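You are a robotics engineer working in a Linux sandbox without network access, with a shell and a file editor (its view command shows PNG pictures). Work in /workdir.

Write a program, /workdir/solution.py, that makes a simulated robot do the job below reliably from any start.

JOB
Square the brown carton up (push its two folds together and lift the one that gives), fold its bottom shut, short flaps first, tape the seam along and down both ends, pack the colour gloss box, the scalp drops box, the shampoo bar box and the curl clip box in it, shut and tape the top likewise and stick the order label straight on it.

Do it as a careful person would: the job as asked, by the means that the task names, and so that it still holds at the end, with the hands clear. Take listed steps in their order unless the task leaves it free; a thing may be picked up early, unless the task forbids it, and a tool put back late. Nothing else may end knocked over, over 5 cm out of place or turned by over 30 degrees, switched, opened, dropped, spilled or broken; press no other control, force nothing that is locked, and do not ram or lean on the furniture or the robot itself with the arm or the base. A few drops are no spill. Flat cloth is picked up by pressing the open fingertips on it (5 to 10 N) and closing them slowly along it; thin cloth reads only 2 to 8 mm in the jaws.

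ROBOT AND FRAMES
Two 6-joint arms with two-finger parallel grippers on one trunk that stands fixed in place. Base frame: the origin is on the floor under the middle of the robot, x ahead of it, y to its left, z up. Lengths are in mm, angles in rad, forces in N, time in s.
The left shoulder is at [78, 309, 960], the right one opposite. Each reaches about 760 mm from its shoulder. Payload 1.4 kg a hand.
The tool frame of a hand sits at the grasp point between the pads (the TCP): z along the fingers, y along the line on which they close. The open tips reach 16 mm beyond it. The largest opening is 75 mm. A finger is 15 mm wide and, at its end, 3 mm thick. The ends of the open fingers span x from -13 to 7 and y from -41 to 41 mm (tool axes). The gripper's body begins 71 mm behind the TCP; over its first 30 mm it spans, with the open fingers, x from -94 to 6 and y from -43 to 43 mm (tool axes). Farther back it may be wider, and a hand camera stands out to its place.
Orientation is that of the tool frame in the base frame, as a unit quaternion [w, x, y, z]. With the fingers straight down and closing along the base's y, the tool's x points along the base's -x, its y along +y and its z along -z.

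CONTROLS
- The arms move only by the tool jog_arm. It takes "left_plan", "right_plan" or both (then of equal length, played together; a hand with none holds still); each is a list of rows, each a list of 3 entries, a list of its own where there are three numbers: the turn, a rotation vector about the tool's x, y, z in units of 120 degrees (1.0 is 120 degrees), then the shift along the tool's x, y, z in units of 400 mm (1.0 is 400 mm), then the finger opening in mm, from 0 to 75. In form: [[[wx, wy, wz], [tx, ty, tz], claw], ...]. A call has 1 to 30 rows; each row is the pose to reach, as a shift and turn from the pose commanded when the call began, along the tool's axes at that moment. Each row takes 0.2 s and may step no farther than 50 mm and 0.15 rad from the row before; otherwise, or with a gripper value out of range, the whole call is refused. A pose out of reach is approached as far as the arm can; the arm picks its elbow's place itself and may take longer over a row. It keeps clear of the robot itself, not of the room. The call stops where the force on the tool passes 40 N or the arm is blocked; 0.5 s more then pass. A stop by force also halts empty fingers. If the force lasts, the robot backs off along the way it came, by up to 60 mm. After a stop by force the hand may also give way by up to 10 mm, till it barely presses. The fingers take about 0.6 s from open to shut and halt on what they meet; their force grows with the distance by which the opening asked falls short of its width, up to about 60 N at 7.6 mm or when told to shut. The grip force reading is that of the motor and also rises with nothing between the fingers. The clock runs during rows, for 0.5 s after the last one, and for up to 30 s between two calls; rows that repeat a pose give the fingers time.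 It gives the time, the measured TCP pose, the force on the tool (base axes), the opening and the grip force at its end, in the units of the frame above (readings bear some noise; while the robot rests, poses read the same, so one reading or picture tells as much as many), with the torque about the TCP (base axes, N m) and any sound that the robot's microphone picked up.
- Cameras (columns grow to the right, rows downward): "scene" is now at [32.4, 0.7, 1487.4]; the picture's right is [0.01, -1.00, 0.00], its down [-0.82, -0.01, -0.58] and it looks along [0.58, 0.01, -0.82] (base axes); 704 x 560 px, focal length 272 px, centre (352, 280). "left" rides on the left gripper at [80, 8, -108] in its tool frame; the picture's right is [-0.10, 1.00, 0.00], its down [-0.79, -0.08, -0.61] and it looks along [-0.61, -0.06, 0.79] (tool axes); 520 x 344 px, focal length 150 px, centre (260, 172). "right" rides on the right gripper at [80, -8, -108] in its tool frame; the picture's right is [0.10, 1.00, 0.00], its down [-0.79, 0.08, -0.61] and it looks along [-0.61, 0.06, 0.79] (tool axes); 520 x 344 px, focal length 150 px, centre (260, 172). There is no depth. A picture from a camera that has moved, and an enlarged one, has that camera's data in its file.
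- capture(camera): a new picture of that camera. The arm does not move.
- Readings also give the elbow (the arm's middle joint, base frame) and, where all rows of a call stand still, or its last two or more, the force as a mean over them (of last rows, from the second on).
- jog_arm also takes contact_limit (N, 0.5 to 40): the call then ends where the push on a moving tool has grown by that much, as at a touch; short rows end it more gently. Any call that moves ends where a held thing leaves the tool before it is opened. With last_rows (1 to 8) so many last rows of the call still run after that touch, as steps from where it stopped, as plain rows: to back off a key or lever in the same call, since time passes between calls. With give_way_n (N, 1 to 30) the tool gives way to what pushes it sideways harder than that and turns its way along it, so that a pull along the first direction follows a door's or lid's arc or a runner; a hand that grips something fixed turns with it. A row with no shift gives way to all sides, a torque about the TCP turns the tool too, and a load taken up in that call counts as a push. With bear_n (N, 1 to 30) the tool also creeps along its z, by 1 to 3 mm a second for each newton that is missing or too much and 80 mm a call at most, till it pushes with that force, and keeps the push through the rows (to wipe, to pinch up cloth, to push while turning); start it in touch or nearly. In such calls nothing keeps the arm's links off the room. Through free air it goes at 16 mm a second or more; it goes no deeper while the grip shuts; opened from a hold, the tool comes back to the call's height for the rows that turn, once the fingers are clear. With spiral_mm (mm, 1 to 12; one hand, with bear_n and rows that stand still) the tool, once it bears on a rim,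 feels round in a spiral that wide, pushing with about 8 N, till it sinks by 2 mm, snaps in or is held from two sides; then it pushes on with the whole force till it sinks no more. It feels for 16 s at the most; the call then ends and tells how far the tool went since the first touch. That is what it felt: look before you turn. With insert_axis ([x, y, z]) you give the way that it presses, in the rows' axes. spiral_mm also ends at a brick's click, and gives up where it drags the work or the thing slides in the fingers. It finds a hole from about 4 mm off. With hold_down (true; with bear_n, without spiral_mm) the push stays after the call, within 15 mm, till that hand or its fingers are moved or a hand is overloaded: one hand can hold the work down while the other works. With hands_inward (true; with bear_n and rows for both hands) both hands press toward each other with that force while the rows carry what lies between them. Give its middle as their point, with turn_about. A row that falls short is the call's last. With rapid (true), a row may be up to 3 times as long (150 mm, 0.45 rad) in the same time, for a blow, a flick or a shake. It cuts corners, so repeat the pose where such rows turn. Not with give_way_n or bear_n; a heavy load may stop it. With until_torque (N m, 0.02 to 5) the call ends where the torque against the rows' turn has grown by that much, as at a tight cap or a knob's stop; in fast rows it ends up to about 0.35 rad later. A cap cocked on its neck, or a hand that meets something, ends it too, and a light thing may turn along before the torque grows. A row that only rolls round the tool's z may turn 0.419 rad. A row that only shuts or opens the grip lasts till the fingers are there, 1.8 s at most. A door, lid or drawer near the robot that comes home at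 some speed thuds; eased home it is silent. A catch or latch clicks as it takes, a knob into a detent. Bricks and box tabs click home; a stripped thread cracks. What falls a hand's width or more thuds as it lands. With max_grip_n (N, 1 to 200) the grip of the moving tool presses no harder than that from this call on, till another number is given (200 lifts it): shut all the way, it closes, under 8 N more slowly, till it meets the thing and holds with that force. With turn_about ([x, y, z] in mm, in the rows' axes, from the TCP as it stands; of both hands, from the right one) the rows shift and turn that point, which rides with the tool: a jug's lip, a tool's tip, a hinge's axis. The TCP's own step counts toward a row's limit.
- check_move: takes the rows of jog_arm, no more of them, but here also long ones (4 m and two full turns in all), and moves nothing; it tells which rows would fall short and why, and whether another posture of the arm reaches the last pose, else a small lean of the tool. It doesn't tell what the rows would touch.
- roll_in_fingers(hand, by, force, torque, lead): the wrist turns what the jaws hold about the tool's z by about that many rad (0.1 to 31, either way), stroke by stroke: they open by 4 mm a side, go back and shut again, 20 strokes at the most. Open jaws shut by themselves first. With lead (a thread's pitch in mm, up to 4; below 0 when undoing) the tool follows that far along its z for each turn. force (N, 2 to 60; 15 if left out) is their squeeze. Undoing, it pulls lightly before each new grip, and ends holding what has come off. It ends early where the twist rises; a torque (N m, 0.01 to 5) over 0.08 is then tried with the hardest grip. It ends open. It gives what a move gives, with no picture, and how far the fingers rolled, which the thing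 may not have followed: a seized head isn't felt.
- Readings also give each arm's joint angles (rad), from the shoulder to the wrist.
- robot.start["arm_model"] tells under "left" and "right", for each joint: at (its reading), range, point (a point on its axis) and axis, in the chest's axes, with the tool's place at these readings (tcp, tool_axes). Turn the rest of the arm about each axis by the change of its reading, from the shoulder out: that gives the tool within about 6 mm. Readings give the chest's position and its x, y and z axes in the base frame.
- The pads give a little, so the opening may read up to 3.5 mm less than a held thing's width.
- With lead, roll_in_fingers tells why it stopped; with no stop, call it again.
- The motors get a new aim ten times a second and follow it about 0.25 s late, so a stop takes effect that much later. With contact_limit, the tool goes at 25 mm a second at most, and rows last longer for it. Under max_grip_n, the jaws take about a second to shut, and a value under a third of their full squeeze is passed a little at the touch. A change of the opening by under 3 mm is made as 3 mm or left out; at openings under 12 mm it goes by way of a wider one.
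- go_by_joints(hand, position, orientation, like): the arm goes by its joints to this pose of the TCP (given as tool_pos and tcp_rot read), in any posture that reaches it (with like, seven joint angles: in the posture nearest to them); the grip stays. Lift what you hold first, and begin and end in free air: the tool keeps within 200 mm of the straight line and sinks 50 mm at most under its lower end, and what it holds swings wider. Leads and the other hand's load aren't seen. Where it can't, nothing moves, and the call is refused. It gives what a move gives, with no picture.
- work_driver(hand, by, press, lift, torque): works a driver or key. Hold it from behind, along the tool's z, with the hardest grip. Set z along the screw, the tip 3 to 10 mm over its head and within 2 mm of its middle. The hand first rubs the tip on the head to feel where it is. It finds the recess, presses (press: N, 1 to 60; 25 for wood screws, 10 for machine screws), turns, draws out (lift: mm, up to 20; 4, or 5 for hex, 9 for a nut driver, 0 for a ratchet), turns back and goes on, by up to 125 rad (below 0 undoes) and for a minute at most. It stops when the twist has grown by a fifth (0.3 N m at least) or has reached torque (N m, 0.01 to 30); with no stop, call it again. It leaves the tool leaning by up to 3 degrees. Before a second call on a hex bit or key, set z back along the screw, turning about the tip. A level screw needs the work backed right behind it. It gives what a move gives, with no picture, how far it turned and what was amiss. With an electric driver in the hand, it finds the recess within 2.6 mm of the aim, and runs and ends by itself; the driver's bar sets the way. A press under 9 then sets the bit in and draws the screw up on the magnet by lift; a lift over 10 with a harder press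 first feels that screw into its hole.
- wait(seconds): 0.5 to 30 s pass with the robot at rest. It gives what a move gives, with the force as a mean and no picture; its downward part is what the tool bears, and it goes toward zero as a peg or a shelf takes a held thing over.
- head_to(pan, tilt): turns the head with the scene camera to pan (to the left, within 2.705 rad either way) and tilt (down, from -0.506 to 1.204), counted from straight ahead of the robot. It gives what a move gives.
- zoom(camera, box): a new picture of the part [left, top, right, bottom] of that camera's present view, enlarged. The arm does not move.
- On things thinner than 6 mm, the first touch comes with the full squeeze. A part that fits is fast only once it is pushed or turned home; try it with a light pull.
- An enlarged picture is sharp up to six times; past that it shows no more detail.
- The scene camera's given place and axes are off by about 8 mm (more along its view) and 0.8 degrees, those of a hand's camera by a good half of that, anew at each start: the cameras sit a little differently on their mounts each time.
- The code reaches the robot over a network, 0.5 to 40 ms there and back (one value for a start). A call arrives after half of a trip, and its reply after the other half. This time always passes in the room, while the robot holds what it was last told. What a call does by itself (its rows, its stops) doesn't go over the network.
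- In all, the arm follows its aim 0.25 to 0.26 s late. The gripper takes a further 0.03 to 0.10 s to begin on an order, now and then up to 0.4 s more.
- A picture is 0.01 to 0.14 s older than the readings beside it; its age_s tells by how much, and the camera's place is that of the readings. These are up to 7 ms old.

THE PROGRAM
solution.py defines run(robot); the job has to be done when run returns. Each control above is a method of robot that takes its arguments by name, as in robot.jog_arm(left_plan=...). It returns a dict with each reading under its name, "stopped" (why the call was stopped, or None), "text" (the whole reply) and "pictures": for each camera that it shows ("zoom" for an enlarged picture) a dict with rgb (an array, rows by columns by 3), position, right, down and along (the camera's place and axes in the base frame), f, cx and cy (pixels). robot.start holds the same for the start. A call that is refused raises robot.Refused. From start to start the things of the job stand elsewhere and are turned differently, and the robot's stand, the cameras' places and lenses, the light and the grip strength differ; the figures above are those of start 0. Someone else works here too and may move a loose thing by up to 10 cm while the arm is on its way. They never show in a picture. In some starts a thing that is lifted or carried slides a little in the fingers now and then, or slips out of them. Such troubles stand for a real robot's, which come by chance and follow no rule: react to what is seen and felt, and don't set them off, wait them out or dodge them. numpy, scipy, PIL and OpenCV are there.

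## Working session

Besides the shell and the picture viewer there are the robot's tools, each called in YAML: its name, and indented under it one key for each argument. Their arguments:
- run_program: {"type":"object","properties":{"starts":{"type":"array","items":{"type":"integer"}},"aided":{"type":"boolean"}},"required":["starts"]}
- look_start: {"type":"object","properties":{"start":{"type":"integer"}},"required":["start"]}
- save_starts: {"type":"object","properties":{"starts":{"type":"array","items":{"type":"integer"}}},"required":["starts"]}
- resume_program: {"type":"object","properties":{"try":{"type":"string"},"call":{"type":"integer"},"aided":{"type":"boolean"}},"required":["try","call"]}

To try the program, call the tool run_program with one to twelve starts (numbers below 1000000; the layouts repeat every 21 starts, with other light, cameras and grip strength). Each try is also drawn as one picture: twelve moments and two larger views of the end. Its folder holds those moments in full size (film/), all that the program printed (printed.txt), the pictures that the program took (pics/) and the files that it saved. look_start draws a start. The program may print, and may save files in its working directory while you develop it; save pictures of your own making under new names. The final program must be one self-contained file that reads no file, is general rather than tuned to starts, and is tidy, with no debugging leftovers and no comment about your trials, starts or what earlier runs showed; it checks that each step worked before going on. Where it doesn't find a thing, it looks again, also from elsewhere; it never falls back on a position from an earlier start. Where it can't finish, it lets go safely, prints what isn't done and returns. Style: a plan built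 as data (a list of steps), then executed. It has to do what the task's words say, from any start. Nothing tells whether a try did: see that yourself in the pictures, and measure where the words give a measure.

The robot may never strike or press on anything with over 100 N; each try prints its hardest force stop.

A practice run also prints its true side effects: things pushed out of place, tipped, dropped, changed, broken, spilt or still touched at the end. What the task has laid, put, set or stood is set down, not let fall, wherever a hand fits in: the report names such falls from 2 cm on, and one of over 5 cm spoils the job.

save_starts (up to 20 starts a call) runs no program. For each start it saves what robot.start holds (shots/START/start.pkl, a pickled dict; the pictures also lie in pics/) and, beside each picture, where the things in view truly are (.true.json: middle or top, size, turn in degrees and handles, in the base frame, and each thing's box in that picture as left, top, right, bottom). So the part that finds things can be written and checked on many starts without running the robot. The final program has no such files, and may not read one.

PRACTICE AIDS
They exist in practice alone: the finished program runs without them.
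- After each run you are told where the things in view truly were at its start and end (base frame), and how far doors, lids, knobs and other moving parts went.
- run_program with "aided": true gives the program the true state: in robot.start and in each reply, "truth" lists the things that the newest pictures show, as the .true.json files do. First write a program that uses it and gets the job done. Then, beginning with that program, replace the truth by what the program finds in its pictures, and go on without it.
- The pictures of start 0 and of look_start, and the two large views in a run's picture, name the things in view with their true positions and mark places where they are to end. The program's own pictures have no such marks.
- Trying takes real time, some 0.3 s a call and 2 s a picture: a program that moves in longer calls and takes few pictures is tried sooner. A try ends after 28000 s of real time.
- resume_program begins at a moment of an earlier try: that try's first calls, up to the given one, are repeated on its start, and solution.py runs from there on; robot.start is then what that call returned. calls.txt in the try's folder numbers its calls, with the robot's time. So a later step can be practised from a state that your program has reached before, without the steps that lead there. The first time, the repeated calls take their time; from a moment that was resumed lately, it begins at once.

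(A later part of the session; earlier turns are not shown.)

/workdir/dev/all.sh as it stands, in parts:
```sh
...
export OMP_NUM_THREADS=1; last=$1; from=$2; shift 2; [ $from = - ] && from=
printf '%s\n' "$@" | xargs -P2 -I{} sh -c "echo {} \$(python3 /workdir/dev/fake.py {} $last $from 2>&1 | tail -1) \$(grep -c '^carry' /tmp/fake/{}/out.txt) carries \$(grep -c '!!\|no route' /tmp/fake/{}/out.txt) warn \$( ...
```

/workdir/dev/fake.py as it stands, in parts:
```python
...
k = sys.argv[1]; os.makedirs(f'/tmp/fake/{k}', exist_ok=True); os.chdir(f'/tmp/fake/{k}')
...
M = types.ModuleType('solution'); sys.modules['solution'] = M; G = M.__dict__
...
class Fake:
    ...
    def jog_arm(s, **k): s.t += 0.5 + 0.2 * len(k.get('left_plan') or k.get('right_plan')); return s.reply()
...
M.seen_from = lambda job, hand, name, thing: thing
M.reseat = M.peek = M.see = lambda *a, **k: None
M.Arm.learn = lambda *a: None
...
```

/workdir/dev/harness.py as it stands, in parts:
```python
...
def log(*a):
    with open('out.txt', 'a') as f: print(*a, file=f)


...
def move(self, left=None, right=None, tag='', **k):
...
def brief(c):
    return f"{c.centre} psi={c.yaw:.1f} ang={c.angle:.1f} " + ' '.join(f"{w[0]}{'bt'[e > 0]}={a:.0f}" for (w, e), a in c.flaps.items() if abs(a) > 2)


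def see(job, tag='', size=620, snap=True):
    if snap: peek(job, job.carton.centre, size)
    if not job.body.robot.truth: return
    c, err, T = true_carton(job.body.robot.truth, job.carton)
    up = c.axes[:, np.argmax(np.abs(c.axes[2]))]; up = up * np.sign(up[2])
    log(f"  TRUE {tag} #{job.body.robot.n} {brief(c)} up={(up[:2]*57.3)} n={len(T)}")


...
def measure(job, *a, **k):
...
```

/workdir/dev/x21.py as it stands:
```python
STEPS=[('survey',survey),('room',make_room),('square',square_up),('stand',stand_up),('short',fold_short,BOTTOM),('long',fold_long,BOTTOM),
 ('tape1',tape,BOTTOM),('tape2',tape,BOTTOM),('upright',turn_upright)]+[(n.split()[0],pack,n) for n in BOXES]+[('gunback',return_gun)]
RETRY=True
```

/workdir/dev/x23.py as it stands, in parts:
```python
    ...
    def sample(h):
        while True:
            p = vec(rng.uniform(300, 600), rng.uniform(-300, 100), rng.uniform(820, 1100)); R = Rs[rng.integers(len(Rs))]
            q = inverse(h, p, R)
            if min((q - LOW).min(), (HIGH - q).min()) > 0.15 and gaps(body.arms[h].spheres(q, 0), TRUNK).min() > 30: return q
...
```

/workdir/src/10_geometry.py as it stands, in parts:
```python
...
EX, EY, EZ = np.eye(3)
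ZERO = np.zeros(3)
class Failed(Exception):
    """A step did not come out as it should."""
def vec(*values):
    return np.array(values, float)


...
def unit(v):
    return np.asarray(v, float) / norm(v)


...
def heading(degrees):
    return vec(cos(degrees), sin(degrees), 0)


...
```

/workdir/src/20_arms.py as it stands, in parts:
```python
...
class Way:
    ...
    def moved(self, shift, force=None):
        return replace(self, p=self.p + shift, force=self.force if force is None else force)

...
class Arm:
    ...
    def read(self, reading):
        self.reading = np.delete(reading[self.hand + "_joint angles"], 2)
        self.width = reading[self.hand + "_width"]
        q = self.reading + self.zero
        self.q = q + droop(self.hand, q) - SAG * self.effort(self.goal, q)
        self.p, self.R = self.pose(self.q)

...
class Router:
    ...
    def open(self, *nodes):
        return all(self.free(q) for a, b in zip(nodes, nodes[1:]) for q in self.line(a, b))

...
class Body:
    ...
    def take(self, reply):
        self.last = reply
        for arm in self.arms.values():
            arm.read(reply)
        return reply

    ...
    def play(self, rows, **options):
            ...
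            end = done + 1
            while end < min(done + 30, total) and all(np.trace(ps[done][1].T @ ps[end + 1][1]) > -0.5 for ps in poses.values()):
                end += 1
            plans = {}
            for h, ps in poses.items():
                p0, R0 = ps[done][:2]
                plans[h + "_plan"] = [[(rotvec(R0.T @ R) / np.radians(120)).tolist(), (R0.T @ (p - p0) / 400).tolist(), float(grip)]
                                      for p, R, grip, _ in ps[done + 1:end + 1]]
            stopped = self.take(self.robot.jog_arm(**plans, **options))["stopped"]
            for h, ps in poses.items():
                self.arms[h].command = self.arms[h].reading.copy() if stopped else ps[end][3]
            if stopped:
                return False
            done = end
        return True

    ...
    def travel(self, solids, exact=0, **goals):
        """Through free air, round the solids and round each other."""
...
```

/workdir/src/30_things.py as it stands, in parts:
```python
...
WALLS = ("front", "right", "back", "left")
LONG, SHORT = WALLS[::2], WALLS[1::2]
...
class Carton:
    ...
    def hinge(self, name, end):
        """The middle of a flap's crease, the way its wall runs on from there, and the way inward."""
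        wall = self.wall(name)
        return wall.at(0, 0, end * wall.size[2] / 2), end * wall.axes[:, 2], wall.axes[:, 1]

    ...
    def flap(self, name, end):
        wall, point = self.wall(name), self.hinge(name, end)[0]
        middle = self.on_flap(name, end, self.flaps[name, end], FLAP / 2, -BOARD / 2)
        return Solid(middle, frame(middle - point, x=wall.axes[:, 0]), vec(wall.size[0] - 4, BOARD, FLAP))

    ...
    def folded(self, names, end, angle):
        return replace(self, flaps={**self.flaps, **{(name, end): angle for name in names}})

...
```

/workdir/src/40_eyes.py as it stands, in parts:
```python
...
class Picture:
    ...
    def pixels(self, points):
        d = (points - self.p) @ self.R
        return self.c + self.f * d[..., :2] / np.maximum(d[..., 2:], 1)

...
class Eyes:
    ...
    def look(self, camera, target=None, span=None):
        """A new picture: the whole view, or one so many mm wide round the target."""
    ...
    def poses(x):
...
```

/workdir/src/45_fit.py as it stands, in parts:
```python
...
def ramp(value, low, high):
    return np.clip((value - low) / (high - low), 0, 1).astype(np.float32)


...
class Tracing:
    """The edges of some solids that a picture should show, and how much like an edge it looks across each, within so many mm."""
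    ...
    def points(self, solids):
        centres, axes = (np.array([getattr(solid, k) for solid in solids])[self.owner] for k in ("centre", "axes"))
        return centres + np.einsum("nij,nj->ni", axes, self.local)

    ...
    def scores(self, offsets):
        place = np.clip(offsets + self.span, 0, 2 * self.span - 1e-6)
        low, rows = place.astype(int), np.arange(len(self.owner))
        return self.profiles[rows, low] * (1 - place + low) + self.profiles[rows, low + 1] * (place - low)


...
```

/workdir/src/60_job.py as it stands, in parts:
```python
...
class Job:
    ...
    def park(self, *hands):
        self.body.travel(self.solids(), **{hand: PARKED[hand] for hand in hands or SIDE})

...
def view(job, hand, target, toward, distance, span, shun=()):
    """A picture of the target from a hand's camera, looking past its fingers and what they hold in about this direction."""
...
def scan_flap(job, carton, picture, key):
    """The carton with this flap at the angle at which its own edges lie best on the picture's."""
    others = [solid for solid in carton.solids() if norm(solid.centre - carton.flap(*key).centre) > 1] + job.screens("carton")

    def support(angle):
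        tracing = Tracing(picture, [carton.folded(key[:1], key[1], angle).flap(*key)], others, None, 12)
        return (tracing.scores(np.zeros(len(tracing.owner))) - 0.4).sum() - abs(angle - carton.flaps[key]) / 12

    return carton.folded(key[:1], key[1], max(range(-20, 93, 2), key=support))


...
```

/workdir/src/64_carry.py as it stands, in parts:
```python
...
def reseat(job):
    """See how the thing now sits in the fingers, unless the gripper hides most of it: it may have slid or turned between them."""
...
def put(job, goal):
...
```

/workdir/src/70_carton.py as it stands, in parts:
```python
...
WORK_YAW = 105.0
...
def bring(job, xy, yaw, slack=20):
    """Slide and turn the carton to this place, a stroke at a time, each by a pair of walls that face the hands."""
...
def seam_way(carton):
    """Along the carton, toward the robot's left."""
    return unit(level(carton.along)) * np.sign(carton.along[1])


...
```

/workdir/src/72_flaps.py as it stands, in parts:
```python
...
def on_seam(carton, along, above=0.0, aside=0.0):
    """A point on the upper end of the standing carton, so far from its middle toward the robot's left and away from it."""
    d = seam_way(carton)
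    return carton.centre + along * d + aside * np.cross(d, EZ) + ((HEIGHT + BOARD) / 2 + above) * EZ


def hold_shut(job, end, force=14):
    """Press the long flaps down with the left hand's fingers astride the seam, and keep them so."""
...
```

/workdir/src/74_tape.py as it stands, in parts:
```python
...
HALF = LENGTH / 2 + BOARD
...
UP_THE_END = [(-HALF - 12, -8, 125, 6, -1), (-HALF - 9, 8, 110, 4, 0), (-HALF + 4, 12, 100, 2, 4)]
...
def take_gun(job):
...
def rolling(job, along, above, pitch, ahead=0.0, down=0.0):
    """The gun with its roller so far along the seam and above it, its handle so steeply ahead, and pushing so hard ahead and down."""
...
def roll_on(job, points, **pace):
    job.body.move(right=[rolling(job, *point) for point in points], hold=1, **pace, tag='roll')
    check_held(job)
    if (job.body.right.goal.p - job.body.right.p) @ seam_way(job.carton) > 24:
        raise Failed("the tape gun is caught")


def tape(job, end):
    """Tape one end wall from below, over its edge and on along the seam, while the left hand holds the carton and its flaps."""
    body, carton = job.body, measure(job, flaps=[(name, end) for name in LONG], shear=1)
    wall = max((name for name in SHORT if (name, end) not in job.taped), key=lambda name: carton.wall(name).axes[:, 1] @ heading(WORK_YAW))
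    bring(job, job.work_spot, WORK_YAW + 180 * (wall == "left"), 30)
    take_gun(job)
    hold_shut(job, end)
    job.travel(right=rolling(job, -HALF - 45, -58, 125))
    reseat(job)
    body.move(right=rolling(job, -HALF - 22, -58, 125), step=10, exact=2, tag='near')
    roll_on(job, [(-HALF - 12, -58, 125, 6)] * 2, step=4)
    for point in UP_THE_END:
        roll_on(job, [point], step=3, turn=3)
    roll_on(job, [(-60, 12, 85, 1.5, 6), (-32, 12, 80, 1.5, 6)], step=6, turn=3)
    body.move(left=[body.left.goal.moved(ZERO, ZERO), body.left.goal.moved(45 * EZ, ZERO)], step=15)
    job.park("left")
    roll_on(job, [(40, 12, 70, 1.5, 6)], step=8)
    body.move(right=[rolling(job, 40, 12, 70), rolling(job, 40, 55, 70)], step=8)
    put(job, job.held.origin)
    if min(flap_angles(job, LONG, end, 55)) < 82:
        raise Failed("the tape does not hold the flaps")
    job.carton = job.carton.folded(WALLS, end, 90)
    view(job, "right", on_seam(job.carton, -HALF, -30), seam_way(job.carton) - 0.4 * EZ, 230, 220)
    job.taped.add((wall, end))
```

View /workdir/v/a.png

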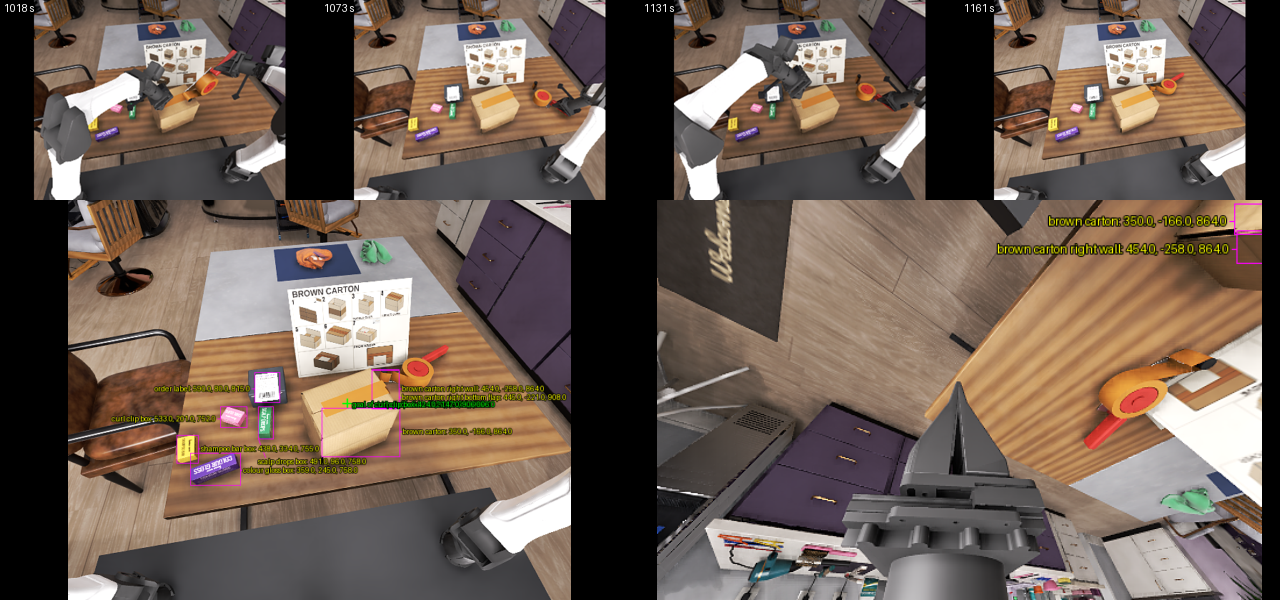

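```bash
cd /workdir && python3 - <<'EOF'
s=open('/workdir/src/20_arms.py').read()
s=s.replace('''            stopped = self.take(self.robot.jog_arm(**plans, **options))["stopped"]
            for h, ps in poses.items():
                self.arms[h].command = self.arms[h].reading.copy() if stopped else ps[end][3]
            if stopped:
                return False
            done = end
''','''            if self.take(self.robot.jog_arm(**plans, **options))["stopped"]:
                for arm in self.arms.values():
                    arm.command = arm.reading.copy()
                return False
            for h, ps in poses.items():
                self.arms[h].command = ps[end][3]
            done = end
''')
open('/workdir/src/20_arms.py','w').write(s)
s=open('/workdir/src/60_job.py').read()
s=s.replace('''    """The carton with this flap at the angle at which its own edges lie best on the picture's."""
''','''    """The carton with this flap at the angle at which its free edges lie best on the picture's; those that show on its crease tell nothing."""
''')
s=s.replace('''
    def support(angle):
        tracing = Tracing(picture, [carton.folded(key[:1], key[1], angle).flap(*key)], others, None, 12)
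        return (tracing.scores(np.zeros(len(tracing.owner))) - 0.4).sum() - abs(angle - carton.flaps[key]) / 12
''','''    across = unit(np.cross(carton.wall(key[0]).axes[:, 0], carton.hinge(*key)[0] - picture.p))

    def support(angle):
        flaps = [carton.folded(key[:1], key[1], angle).flap(*key)]
        tracing = Tracing(picture, flaps, others, None, 12)
        free = ramp(np.abs((tracing.points(flaps) - picture.p) @ across), 5, 10)
        return free @ (tracing.scores(np.zeros(len(free))) - 0.4) - abs(angle - carton.flaps[key]) / 12
''')
open('/workdir/src/60_job.py','w').write(s)
s=open('/workdir/src/74_tape.py').read()
i=s.index('def tape(job, end)')
s=s[:i]+'''def shows_tape(picture, points, across):
    """Whether at each of these points the picture is much less blue than the bare board to the sides of it."""
    def blueness(*offsets):
        patches = [np.array(points) + offset * across for offset in offsets]
        return np.median(sample(picture.tones, picture.pixels(np.array(patches))) @ vec(0, 0, -1), axis=0)

    log('   tape', (blueness(-60, -50, 50, 60) - blueness(-12, -8, 8, 12)).round(2).tolist())
    return (blueness(-60, -50, 50, 60) - blueness(-12, -8, 8, 12) > 0.15).all()


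def check_tape(job, end):
    """See that tape lies on the right half of the seam, and well down the right end."""
    job.carton = job.carton.folded(WALLS, end, 90)
    job.park()
    carton = measure(job, job.carton.folded(LONG, end, 52), shear=1)
    d = seam_way(carton)
    across = np.cross(d, EZ)
    if not shows_tape(job.eyes.look("scene", carton.centre, 400), [on_seam(carton, along) for along in range(-105, 16, 10)], across):
        raise Failed("the tape does not lie along the seam")
    picture = view(job, "right", on_seam(carton, -HALF, -30), d - 0.4 * EZ, 230, 220)
    if not shows_tape(picture, [on_seam(carton, -HALF, -below) for below in (14, 22, 30, 38, 46)], across):
        raise Failed("the tape does not reach down the end")


def tape(job, end):
    """Tape one end wall from below, over its edge and on along the seam, while the left hand holds the carton and its flaps."""
    body, carton = job.body, measure(job, *(job.carton.folded(LONG, end, angle) for angle in (52, 90)), shear=1)
    wall = max((name for name in SHORT if (name, end) not in job.taped), key=lambda name: carton.wall(name).axes[:, 1] @ heading(WORK_YAW))
    bring(job, job.work_spot, WORK_YAW + 180 * (wall == "left"), 30)
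    take_gun(job)
    hold_shut(job, end)
    job.travel(right=rolling(job, -HALF - 45, -58, 125))
    reseat(job)
    body.move(right=rolling(job, -HALF - 22, -58, 125), step=10, exact=2, tag='near')
    roll_on(job, [(-HALF - 12, -58, 125, 6)] * 2, step=4)
    for point in UP_THE_END:
        roll_on(job, [point], step=3, turn=3)
    roll_on(job, [(-60, 12, 85, 1.5, 6), (-32, 12, 80, 1.5, 6)], step=6, turn=3)
    body.move(left=[body.left.goal.moved(ZERO, ZERO), body.left.goal.moved(45 * EZ, ZERO)], step=15)
    job.park("left")
    roll_on(job, [(40, 12, 70, 1.5, 6)], step=8)
    body.move(right=[rolling(job, 40, 12, 70), rolling(job, 40, 55, 70)], step=8)
    put(job, job.held.origin)
    check_tape(job, end)
    job.taped.add((wall, end))
'''
open('/workdir/src/74_tape.py','w').write(s)
s=open('/workdir/dev/fake.py').read()
s=s.replace("M.reseat = M.peek","M.shows_tape = lambda *a: True\nM.reseat = M.peek")
open('/workdir/dev/fake.py','w').write(s)
s=open('/workdir/dev/harness.py').read()
s=s.replace('''{brief(c)} up={(up[:2]*57.3)} n={len(T)}")''','''{c.centre} psi={c.yaw:.1f} ang={c.angle:.1f} " + ' '.join(f"{k[0]}{k.split()[1][0]}={t['now']:.0f}" for k, t in T.items() if 'flap' in k and abs(t['now']) > 2) + f" up={(up[:2]*57.3)} n={len(T)}")''')
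open('/workdir/dev/harness.py','w').write(s)
EOF
cat /tmp/t6.py; dev/mk.sh dev/x21.py 074_start12 long;  python3 /tmp/t6.py 070_start12 071_start12 074_start12 077_start12 2>&1 | cut -c1-150
```

```text
exec(open('/workdir/dev/cases.py').read())
for run in sys.argv[1:]:
  for name,n,job,a,k,shots in cases(run,'measure'):
    if not k.get('flaps'): continue
    d=shots[0]; pic=placed(job,d)
    if d['cam']!='scene' : continue
    M.glances=lambda *a:[(pic,120)]
    tc=true_carton(d['truth'],job.carton)[0]; was=job.carton; M.SCORES.clear(); t0=time.process_time()
    try: c=M._measure(job,flaps=[(w,k['flaps'][0][1]) for w in WALLS],shear=2)
    except Failed: c=was
    print(run,d['n'],brief(tc),'\n       guess',brief(was)[22:],'\n               ',brief(c),M.SCORES,round(time.process_time()-t0,1))
resume 074_start12 call 301: 301 614.7 s zoom
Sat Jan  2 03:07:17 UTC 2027
070_start12 224 [ 429.5 -104.5  864. ] psi=103.9 ang=87.4 rb=90 lb=87 
       guess  psi=104.3 ang=88.2 rb=89 lb=89 
                [ 425.3 -103.4  864. ] psi=103.4 ang=88.2 rb=90 bb=-3 lb=80 [0.54, 0.54] 7.4
070_start12 252 [ 360.5 -109.5  864. ] psi=87.2 ang=88.7 fb=28 rb=90 bb=9 lb=86 
       guess  psi=103.4 ang=88.1 fb=54 rb=89 bb=54 lb=89 
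                [ 347.6 -108.3  864. ] psi=90.9 ang=85.7 fb=68 rb=88 bb=29 lb=91 [0.36, 0.39] 7.1
071_start12 225 [ 429.5 -104.5  864. ] psi=103.9 ang=87.4 rb=90 lb=87 
       guess  psi=103.4 ang=88.1 rb=89 bb=-3 lb=89 
                [ 425.8 -103.4  864. ] psi=103.6 ang=88.0 rb=90 bb=-3 lb=80 [0.54, 0.54] 7.2
071_start12 255 [ 439.2 -100.6  864. ] psi=103.6 ang=88.0 rb=89 bb=54 lb=89 
       guess  psi=103.6 ang=88.0 rb=89 bb=54 lb=89 
                [ 436.9 -100.1  864. ] psi=102.8 ang=88.4 rb=90 lb=82 [0.57, 0.57] 7.5
074_start12 229 [ 429.  -103.8  864. ] psi=104.0 ang=88.1 rb=89 bb=-3 lb=89 
       guess  psi=103.4 ang=88.1 rb=89 bb=-3 lb=89 
                [ 425.9 -103.4  864. ] psi=103.5 ang=87.9 rb=90 bb=-3 lb=82 [0.56, 0.57] 7.4
074_start12 266 [ 429.3 -102.2  864. ] psi=103.2 ang=87.9 rb=89 bb=54 lb=89 
       guess  psi=103.5 ang=87.9 rb=89 bb=54 lb=89 
                [ 426.8 -105.7  864. ] psi=99.0 ang=89.0 rb=90 bb=51 lb=80 [0.58, 0.58] 7.4
074_start12 301 [427.5 -98.4 864. ] psi=95.8 ang=89.1 fb=54 rb=89 bb=51 lb=89 
       guess  psi=99.0 ang=89.1 fb=54 rb=89 bb=51 lb=89 
                [ 424.2 -100.7  864. ] psi=94.4 ang=88.1 fb=54 rb=88 bb=51 lb=85 [0.58, 0.58] 7.5
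074_start12 302 [ 427.7 -101.5  864. ] psi=94.7 ang=87.8 fb=52 rb=89 bb=51 lb=89 
       guess  psi=94.3 ang=87.8 fb=52 rb=89 bb=51 lb=89 
                [ 424.3 -100.8  864. ] psi=94.3 ang=87.8 fb=52 rb=88 bb=51 lb=86 [0.59, 0.59] 7.1
077_start12 302 [ 427.7 -101.5  864. ] psi=94.7 ang=87.8 fb=52 rb=89 bb=51 lb=89 
       guess  psi=94.3 ang=87.8 fb=52 rb=89 bb=51 lb=89 
                [ 424.3 -100.8  864. ] psi=94.3 ang=87.8 fb=52 rb=88 bb=51 lb=86 [0.59, 0.59] 7.1
077_start12 400 [ 421.6 -150.1  864. ] psi=104.8 ang=87.6 fb=90 rb=90 bb=90 lb=90 
       guess  psi=104.6 ang=87.9 fb=90 rb=90 bb=90 lb=90 
                [ 417.8 -149.2  864. ] psi=104.3 ang=88.4 fb=90 rb=29 bb=36 lb=90 [0.4, 0.4] 7.3
077_start12 408 [ 421.6 -150.1  864. ] psi=104.8 ang=87.6 fb=89 rb=90 bb=37 lb=90 
       guess  psi=104.4 ang=88.2 fb=89 rb=90 bb=37 lb=90 
                [ 417.7 -149.5  864. ] psi=104.3 ang=88.4 fb=89 rb=29 bb=36 lb=-10 [0.42, 0.42] 7.4
077_start12 463 [ 421.7 -149.9  864.9] psi=105.1 ang=87.6 fb=90 rb=90 bb=90 lb=90 
       guess  psi=104.2 ang=88.2 fb=90 rb=90 bb=90 lb=90 
                [ 418.4 -149.8  864. ] psi=104.4 ang=88.0 fb=90 rb=30 bb=36 lb=-10 [0.42, 0.42] 7.3
077_start12 471 [ 421.7 -149.9  864.9] psi=105.1 ang=87.6 fb=90 rb=90 bb=37 lb=90 
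       guess  psi=104.5 ang=87.9 fb=90 rb=90 bb=37 lb=90 
                [ 418.3 -149.7  864. ] psi=104.2 ang=88.3 fb=90 rb=30 bb=36 lb=-10 [0.41, 0.41] 7.7
077_start12 529 [ 423.  -150.8  864. ] psi=104.6 ang=87.5 fb=90 rb=90 bb=90 lb=90 
       guess  psi=104.3 ang=88.1 fb=90 rb=90 bb=90 lb=90 
                [ 419.  -150.2  864. ] psi=104.4 ang=87.8 fb=90 rb=29 bb=36 lb=-10 [0.41, 0.41] 7.6
077_start12 537 [ 423.  -150.8  864. ] psi=104.6 ang=87.5 fb=90 rb=90 bb=36 lb=90 
       guess  psi=104.4 ang=88.2 fb=90 rb=90 bb=36 lb=90 
                [ 418.8 -150.1  864. ] psi=104.2 ang=88.1 fb=90 rb=29 bb=36 lb=-10 [0.41, 0.41] 7.7
```

```bash
cd /workdir && ls && wc -l src/*.py && cat dev/x21.py && cat dev/mk.sh
```

```text
__pycache__
dev
old
pics
runs
shots
solution.py
src
start0
v
   187 src/10_geometry.py
   450 src/20_arms.py
    94 src/30_things.py
   208 src/40_eyes.py
   241 src/45_fit.py
   223 src/60_job.py
    71 src/62_survey.py
   237 src/64_carry.py
   276 src/70_carton.py
   128 src/72_flaps.py
   104 src/74_tape.py
    33 src/76_pack.py
    65 src/80_plan.py
  2317 total
STEPS=[('survey',survey),('room',make_room),('square',square_up),('stand',stand_up),('short',fold_short,BOTTOM),('long',fold_long,BOTTOM),
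 ('tape1',tape,BOTTOM),('tape2',tape,BOTTOM),('upright',turn_upright)]+[(n.split()[0],pack,n) for n in BOXES]+[('gunback',return_gun)]
RETRY=True
#!/bin/bash
# mk.sh experiment.py [run step] : solution.py = src/* + harness + experiment (+ the state after that step of that run)
cd /workdir
cat src/[1-8]*.py dev/harness.py $1 > solution.py
if [ -n "$2" ]; then d=$(ls -d runs/$2*); read n s < $d/state_$3.txt; echo "STATE='$s'" >> solution.py; echo "resume $(basename $d) call $n: $(grep "^$n " $d/calls.txt)"; fi
python3 -m py_compile solution.py; date
```

```bash
cd /workdir && cat src/74_tape.py src/76_pack.py src/80_plan.py
```

```text
# ---------------------------------------------------------------- taping

HALF = LENGTH / 2 + BOARD
WORKING_HOLD = on_handle(20, -1)
# The roller's way up the right end and over its edge: along the seam, above it, the handle's pitch, and the push along and down.
UP_THE_END = [(-HALF - 12, -8, 125, 6, -1), (-HALF - 9, 8, 110, 4, 0), (-HALF + 4, 12, 100, 2, 4)]


def gun_eases(job, gun):
    yield from hold_eases(job, GUN, gun, "right", WORKING_HOLD, 1)


def turn_gun_handy(job):
    """Lay the gun so that the right hand can take it the way that it works with it."""
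    home, others = job.things[GUN], job.solids(GUN, "table", "carton")
    work = np.array([(*job.work_spot, TABLE + 30, 0)])
    goals = []
    for dx, dy, yaw in grid((-210, 31, 30), (-120, 91, 30), (20, 71, 10)):
        gun = KINDS[GUN].at(home.centre[0] + dx, home.centre[1] + dy, yaw)
        parts = [gun.bears(part) for part in KINDS[GUN].bulk]
        if job.on_table(parts) > 0 and gaps(work, parts).min() > 215 and clearance(parts, others) > 25 and (ease := least(gun_eases(job, gun))) > 0.3:
            goals.append((norm((dx, dy)) / 600 + abs(yaw - home.yaw) / 300 + 1 - ease, gun))
    carry(job, GUN, *feasible(best_carry(job, GUN, home, goals, ["right"]), "turn the tape gun"))


def take_gun(job):
    gun = find(job, GUN)
    job.gun_home = job.gun_home or gun
    if least(gun_eases(job, gun)) < 0.3:
        turn_gun_handy(job)
        find(job, GUN)
    take(job, GUN, "right", WORKING_HOLD)


def return_gun(job):
    for _ in range(3):
        gun = find(job, GUN)
        if norm(gun.centre - job.gun_home.centre) < 15 and abs(wrap(gun.yaw - job.gun_home.yaw)) < 8:
            return
        carry(job, GUN, *feasible(best_carry(job, GUN, gun, [(0, job.gun_home)], ["right"]), "put the tape gun back"))
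    raise Failed("the tape gun does not get back to its place")


def rolling(job, along, above, pitch, ahead=0.0, down=0.0):
    """The gun with its roller so far along the seam and above it, its handle so steeply ahead, and pushing so hard ahead and down."""
    d = seam_way(job.carton)
    u, w = -cos(pitch) * d - sin(pitch) * EZ, cos(pitch) * EZ - sin(pitch) * d
    axes, roller, force = np.column_stack([u, w, np.cross(u, w)]), on_seam(job.carton, along, above), ahead * d - down * EZ
    way = job.held.at(Solid(roller - axes @ ROLLER, axes, ZERO), force)
    return replace(way, torque=np.cross(roller - way.p, force) / 1000)


def roll_on(job, points, **pace):
    job.body.move(right=[rolling(job, *point) for point in points], hold=1, **pace, tag='roll')
    check_held(job)
    if (job.body.right.goal.p - job.body.right.p) @ seam_way(job.carton) > 24:
        raise Failed("the tape gun is caught")


def shows_tape(picture, points, across):
    """Whether at each of these points the picture is much less blue than the bare board to the sides of it."""
    def blueness(*offsets):
        patches = [np.array(points) + offset * across for offset in offsets]
        return np.median(sample(picture.tones, picture.pixels(np.array(patches))) @ vec(0, 0, -1), axis=0)

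    log('   tape', (blueness(-60, -50, 50, 60) - blueness(-12, -8, 8, 12)).round(2).tolist())
    return (blueness(-60, -50, 50, 60) - blueness(-12, -8, 8, 12) > 0.15).all()


def check_tape(job, end):
    """See that tape lies on the right half of the seam, and well down the right end."""
    job.carton = job.carton.folded(WALLS, end, 90)
    job.park()
    carton = measure(job, job.carton.folded(LONG, end, 52), shear=1)
    d = seam_way(carton)
    across = np.cross(d, EZ)
    if not shows_tape(job.eyes.look("scene", carton.centre, 400), [on_seam(carton, along) for along in range(-105, 16, 10)], across):
        raise Failed("the tape does not lie along the seam")
    picture = view(job, "right", on_seam(carton, -HALF, -30), d - 0.4 * EZ, 230, 220)
    if not shows_tape(picture, [on_seam(carton, -HALF, -below) for below in (14, 22, 30, 38, 46)], across):
        raise Failed("the tape does not reach down the end")


def tape(job, end):
    """Tape one end wall from below, over its edge and on along the seam, while the left hand holds the carton and its flaps."""
    body, carton = job.body, measure(job, *(job.carton.folded(LONG, end, angle) for angle in (52, 90)), shear=1)
    wall = max((name for name in SHORT if (name, end) not in job.taped), key=lambda name: carton.wall(name).axes[:, 1] @ heading(WORK_YAW))
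    bring(job, job.work_spot, WORK_YAW + 180 * (wall == "left"), 30)
    take_gun(job)
    hold_shut(job, end)
    job.travel(right=rolling(job, -HALF - 45, -58, 125))
    reseat(job)
    body.move(right=rolling(job, -HALF - 22, -58, 125), step=10, exact=2, tag='near')
    roll_on(job, [(-HALF - 12, -58, 125, 6)] * 2, step=4)
    for point in UP_THE_END:
        roll_on(job, [point], step=3, turn=3)
    roll_on(job, [(-60, 12, 85, 1.5, 6), (-32, 12, 80, 1.5, 6)], step=6, turn=3)
    body.move(left=[body.left.goal.moved(ZERO, ZERO), body.left.goal.moved(45 * EZ, ZERO)], step=15)
    job.park("left")
    roll_on(job, [(40, 12, 70, 1.5, 6)], step=8)
    body.move(right=[rolling(job, 40, 12, 70), rolling(job, 40, 55, 70)], step=8)
    put(job, job.held.origin)
    check_tape(job, end)
    job.taped.add((wall, end))
# ---------------------------------------------------------------- packing

# Two stacks at the right end leave room to bend the left flap well past shut.
# Each box's place along the seam and aside, the height of what it lies on, and how it is tipped to keep the fingers off the wall.
SLOTS = dict(zip(BOXES, ((-42, 26, 0, 5), (-50, -26, 0, 5), (-60, 27, 36, 8), (-60, -30, 36, 8))))


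def slot(carton, name, tipped=False):
    along, aside, under, tip = SLOTS[name]
    x, y, _ = on_seam(carton, along, 0, aside)
    box = standing(x, y, TABLE + 2 * BOARD + 0.75 + under, azimuth(seam_way(carton)) - 90, BOXES[name])
    return replace(box, axes=box.axes @ rot(EY, -np.sign(aside) * tip), centre=box.centre + sin(tip) * 18 * EZ) if tipped else box


def plan_packing(job, name):
    return best_carry(job, name, job.things[name], either_way(slot(job.carton, name, True)))


def pack(job, name):
    measure(job, flaps=[(wall, TOP) for wall in WALLS])
    bring(job, job.packing_spot, nearest_yaw(job.carton, WORK_YAW))
    find(job, name)
    how, ease = plan_packing(job, name)
    if ease < 0.25:
        set_aside(job, name)
        find(job, name)
        how = feasible(plan_packing(job, name), f"pack the {name}")
    carry(job, name, *how)
    box = seen_from(job, how[0], name, slot(job.carton, name))
    del job.things[name]
    job.carton.goods[name] = job.carton.shell.local(box or slot(job.carton, name))




# ---------------------------------------------------------------- the plan

ATTEMPTS = 4


@dataclass
class Step:
    what: str
    do: callable
    args: tuple = ()


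PLAN = [Step("look the table over", survey),
        Step("make room for the carton", make_room),
        Step("square the carton up", square_up),
        Step("fold the bottom's short flaps", fold_short, (BOTTOM,)),
        Step("fold the bottom's long flaps", fold_long, (BOTTOM,)),
        Step("tape the bottom over one end", tape, (BOTTOM,)),
        Step("tape the bottom over the other end", tape, (BOTTOM,)),
        Step("turn the carton upright", turn_upright),
        *(Step(f"pack the {name}", pack, (name,)) for name in BOXES),
        Step("put the tape gun back", return_gun)]


def let_go(job):
    """After a mishap: stop pushing, let go of what should not be held, put back what is, and take the hands away."""
    body = job.body
    for arm in body.arms.values():
        arm.goal = Way(arm.p, arm.R, arm.goal.grip, ZERO, ZERO)
    if job.held and body.arms[job.held.hand].width < 3:
        note_fall(job)
    body.move(**{h: Way(grip=min(arm.width + 30, OPEN) if job.idle(h) and not arm.goal.grip and arm.width > 1 else None) for h, arm in body.arms.items()},
              hold=3)
    with suppress(Failed):
        job.park(*filter(job.idle, SIDE))
    if job.held:
        put(job, job.held.origin)
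    job.park()


def attempt(job, step):
    """Whether the step was done; after a mishap it is begun again from a new look."""
    for _ in range(ATTEMPTS):
        try:
            step.do(job, *step.args)
            return True
        except (Failed, job.body.robot.Refused) as mishap:
            print(f"{step.what}: {mishap}")
            log('MISHAP', step.what, mishap, '#', job.body.robot.n)
        for _ in range(2):
            with suppress(Failed, job.body.robot.Refused):
                let_go(job)
                break
    return False


def run(robot):
    job = Job(robot)
    for k, step in enumerate(PLAN):
        if not attempt(job, step):
            print("Not done: " + "; ".join(left.what for left in PLAN[k:]) + ".")
            return
    print("The carton is packed, taped and labelled.")
```

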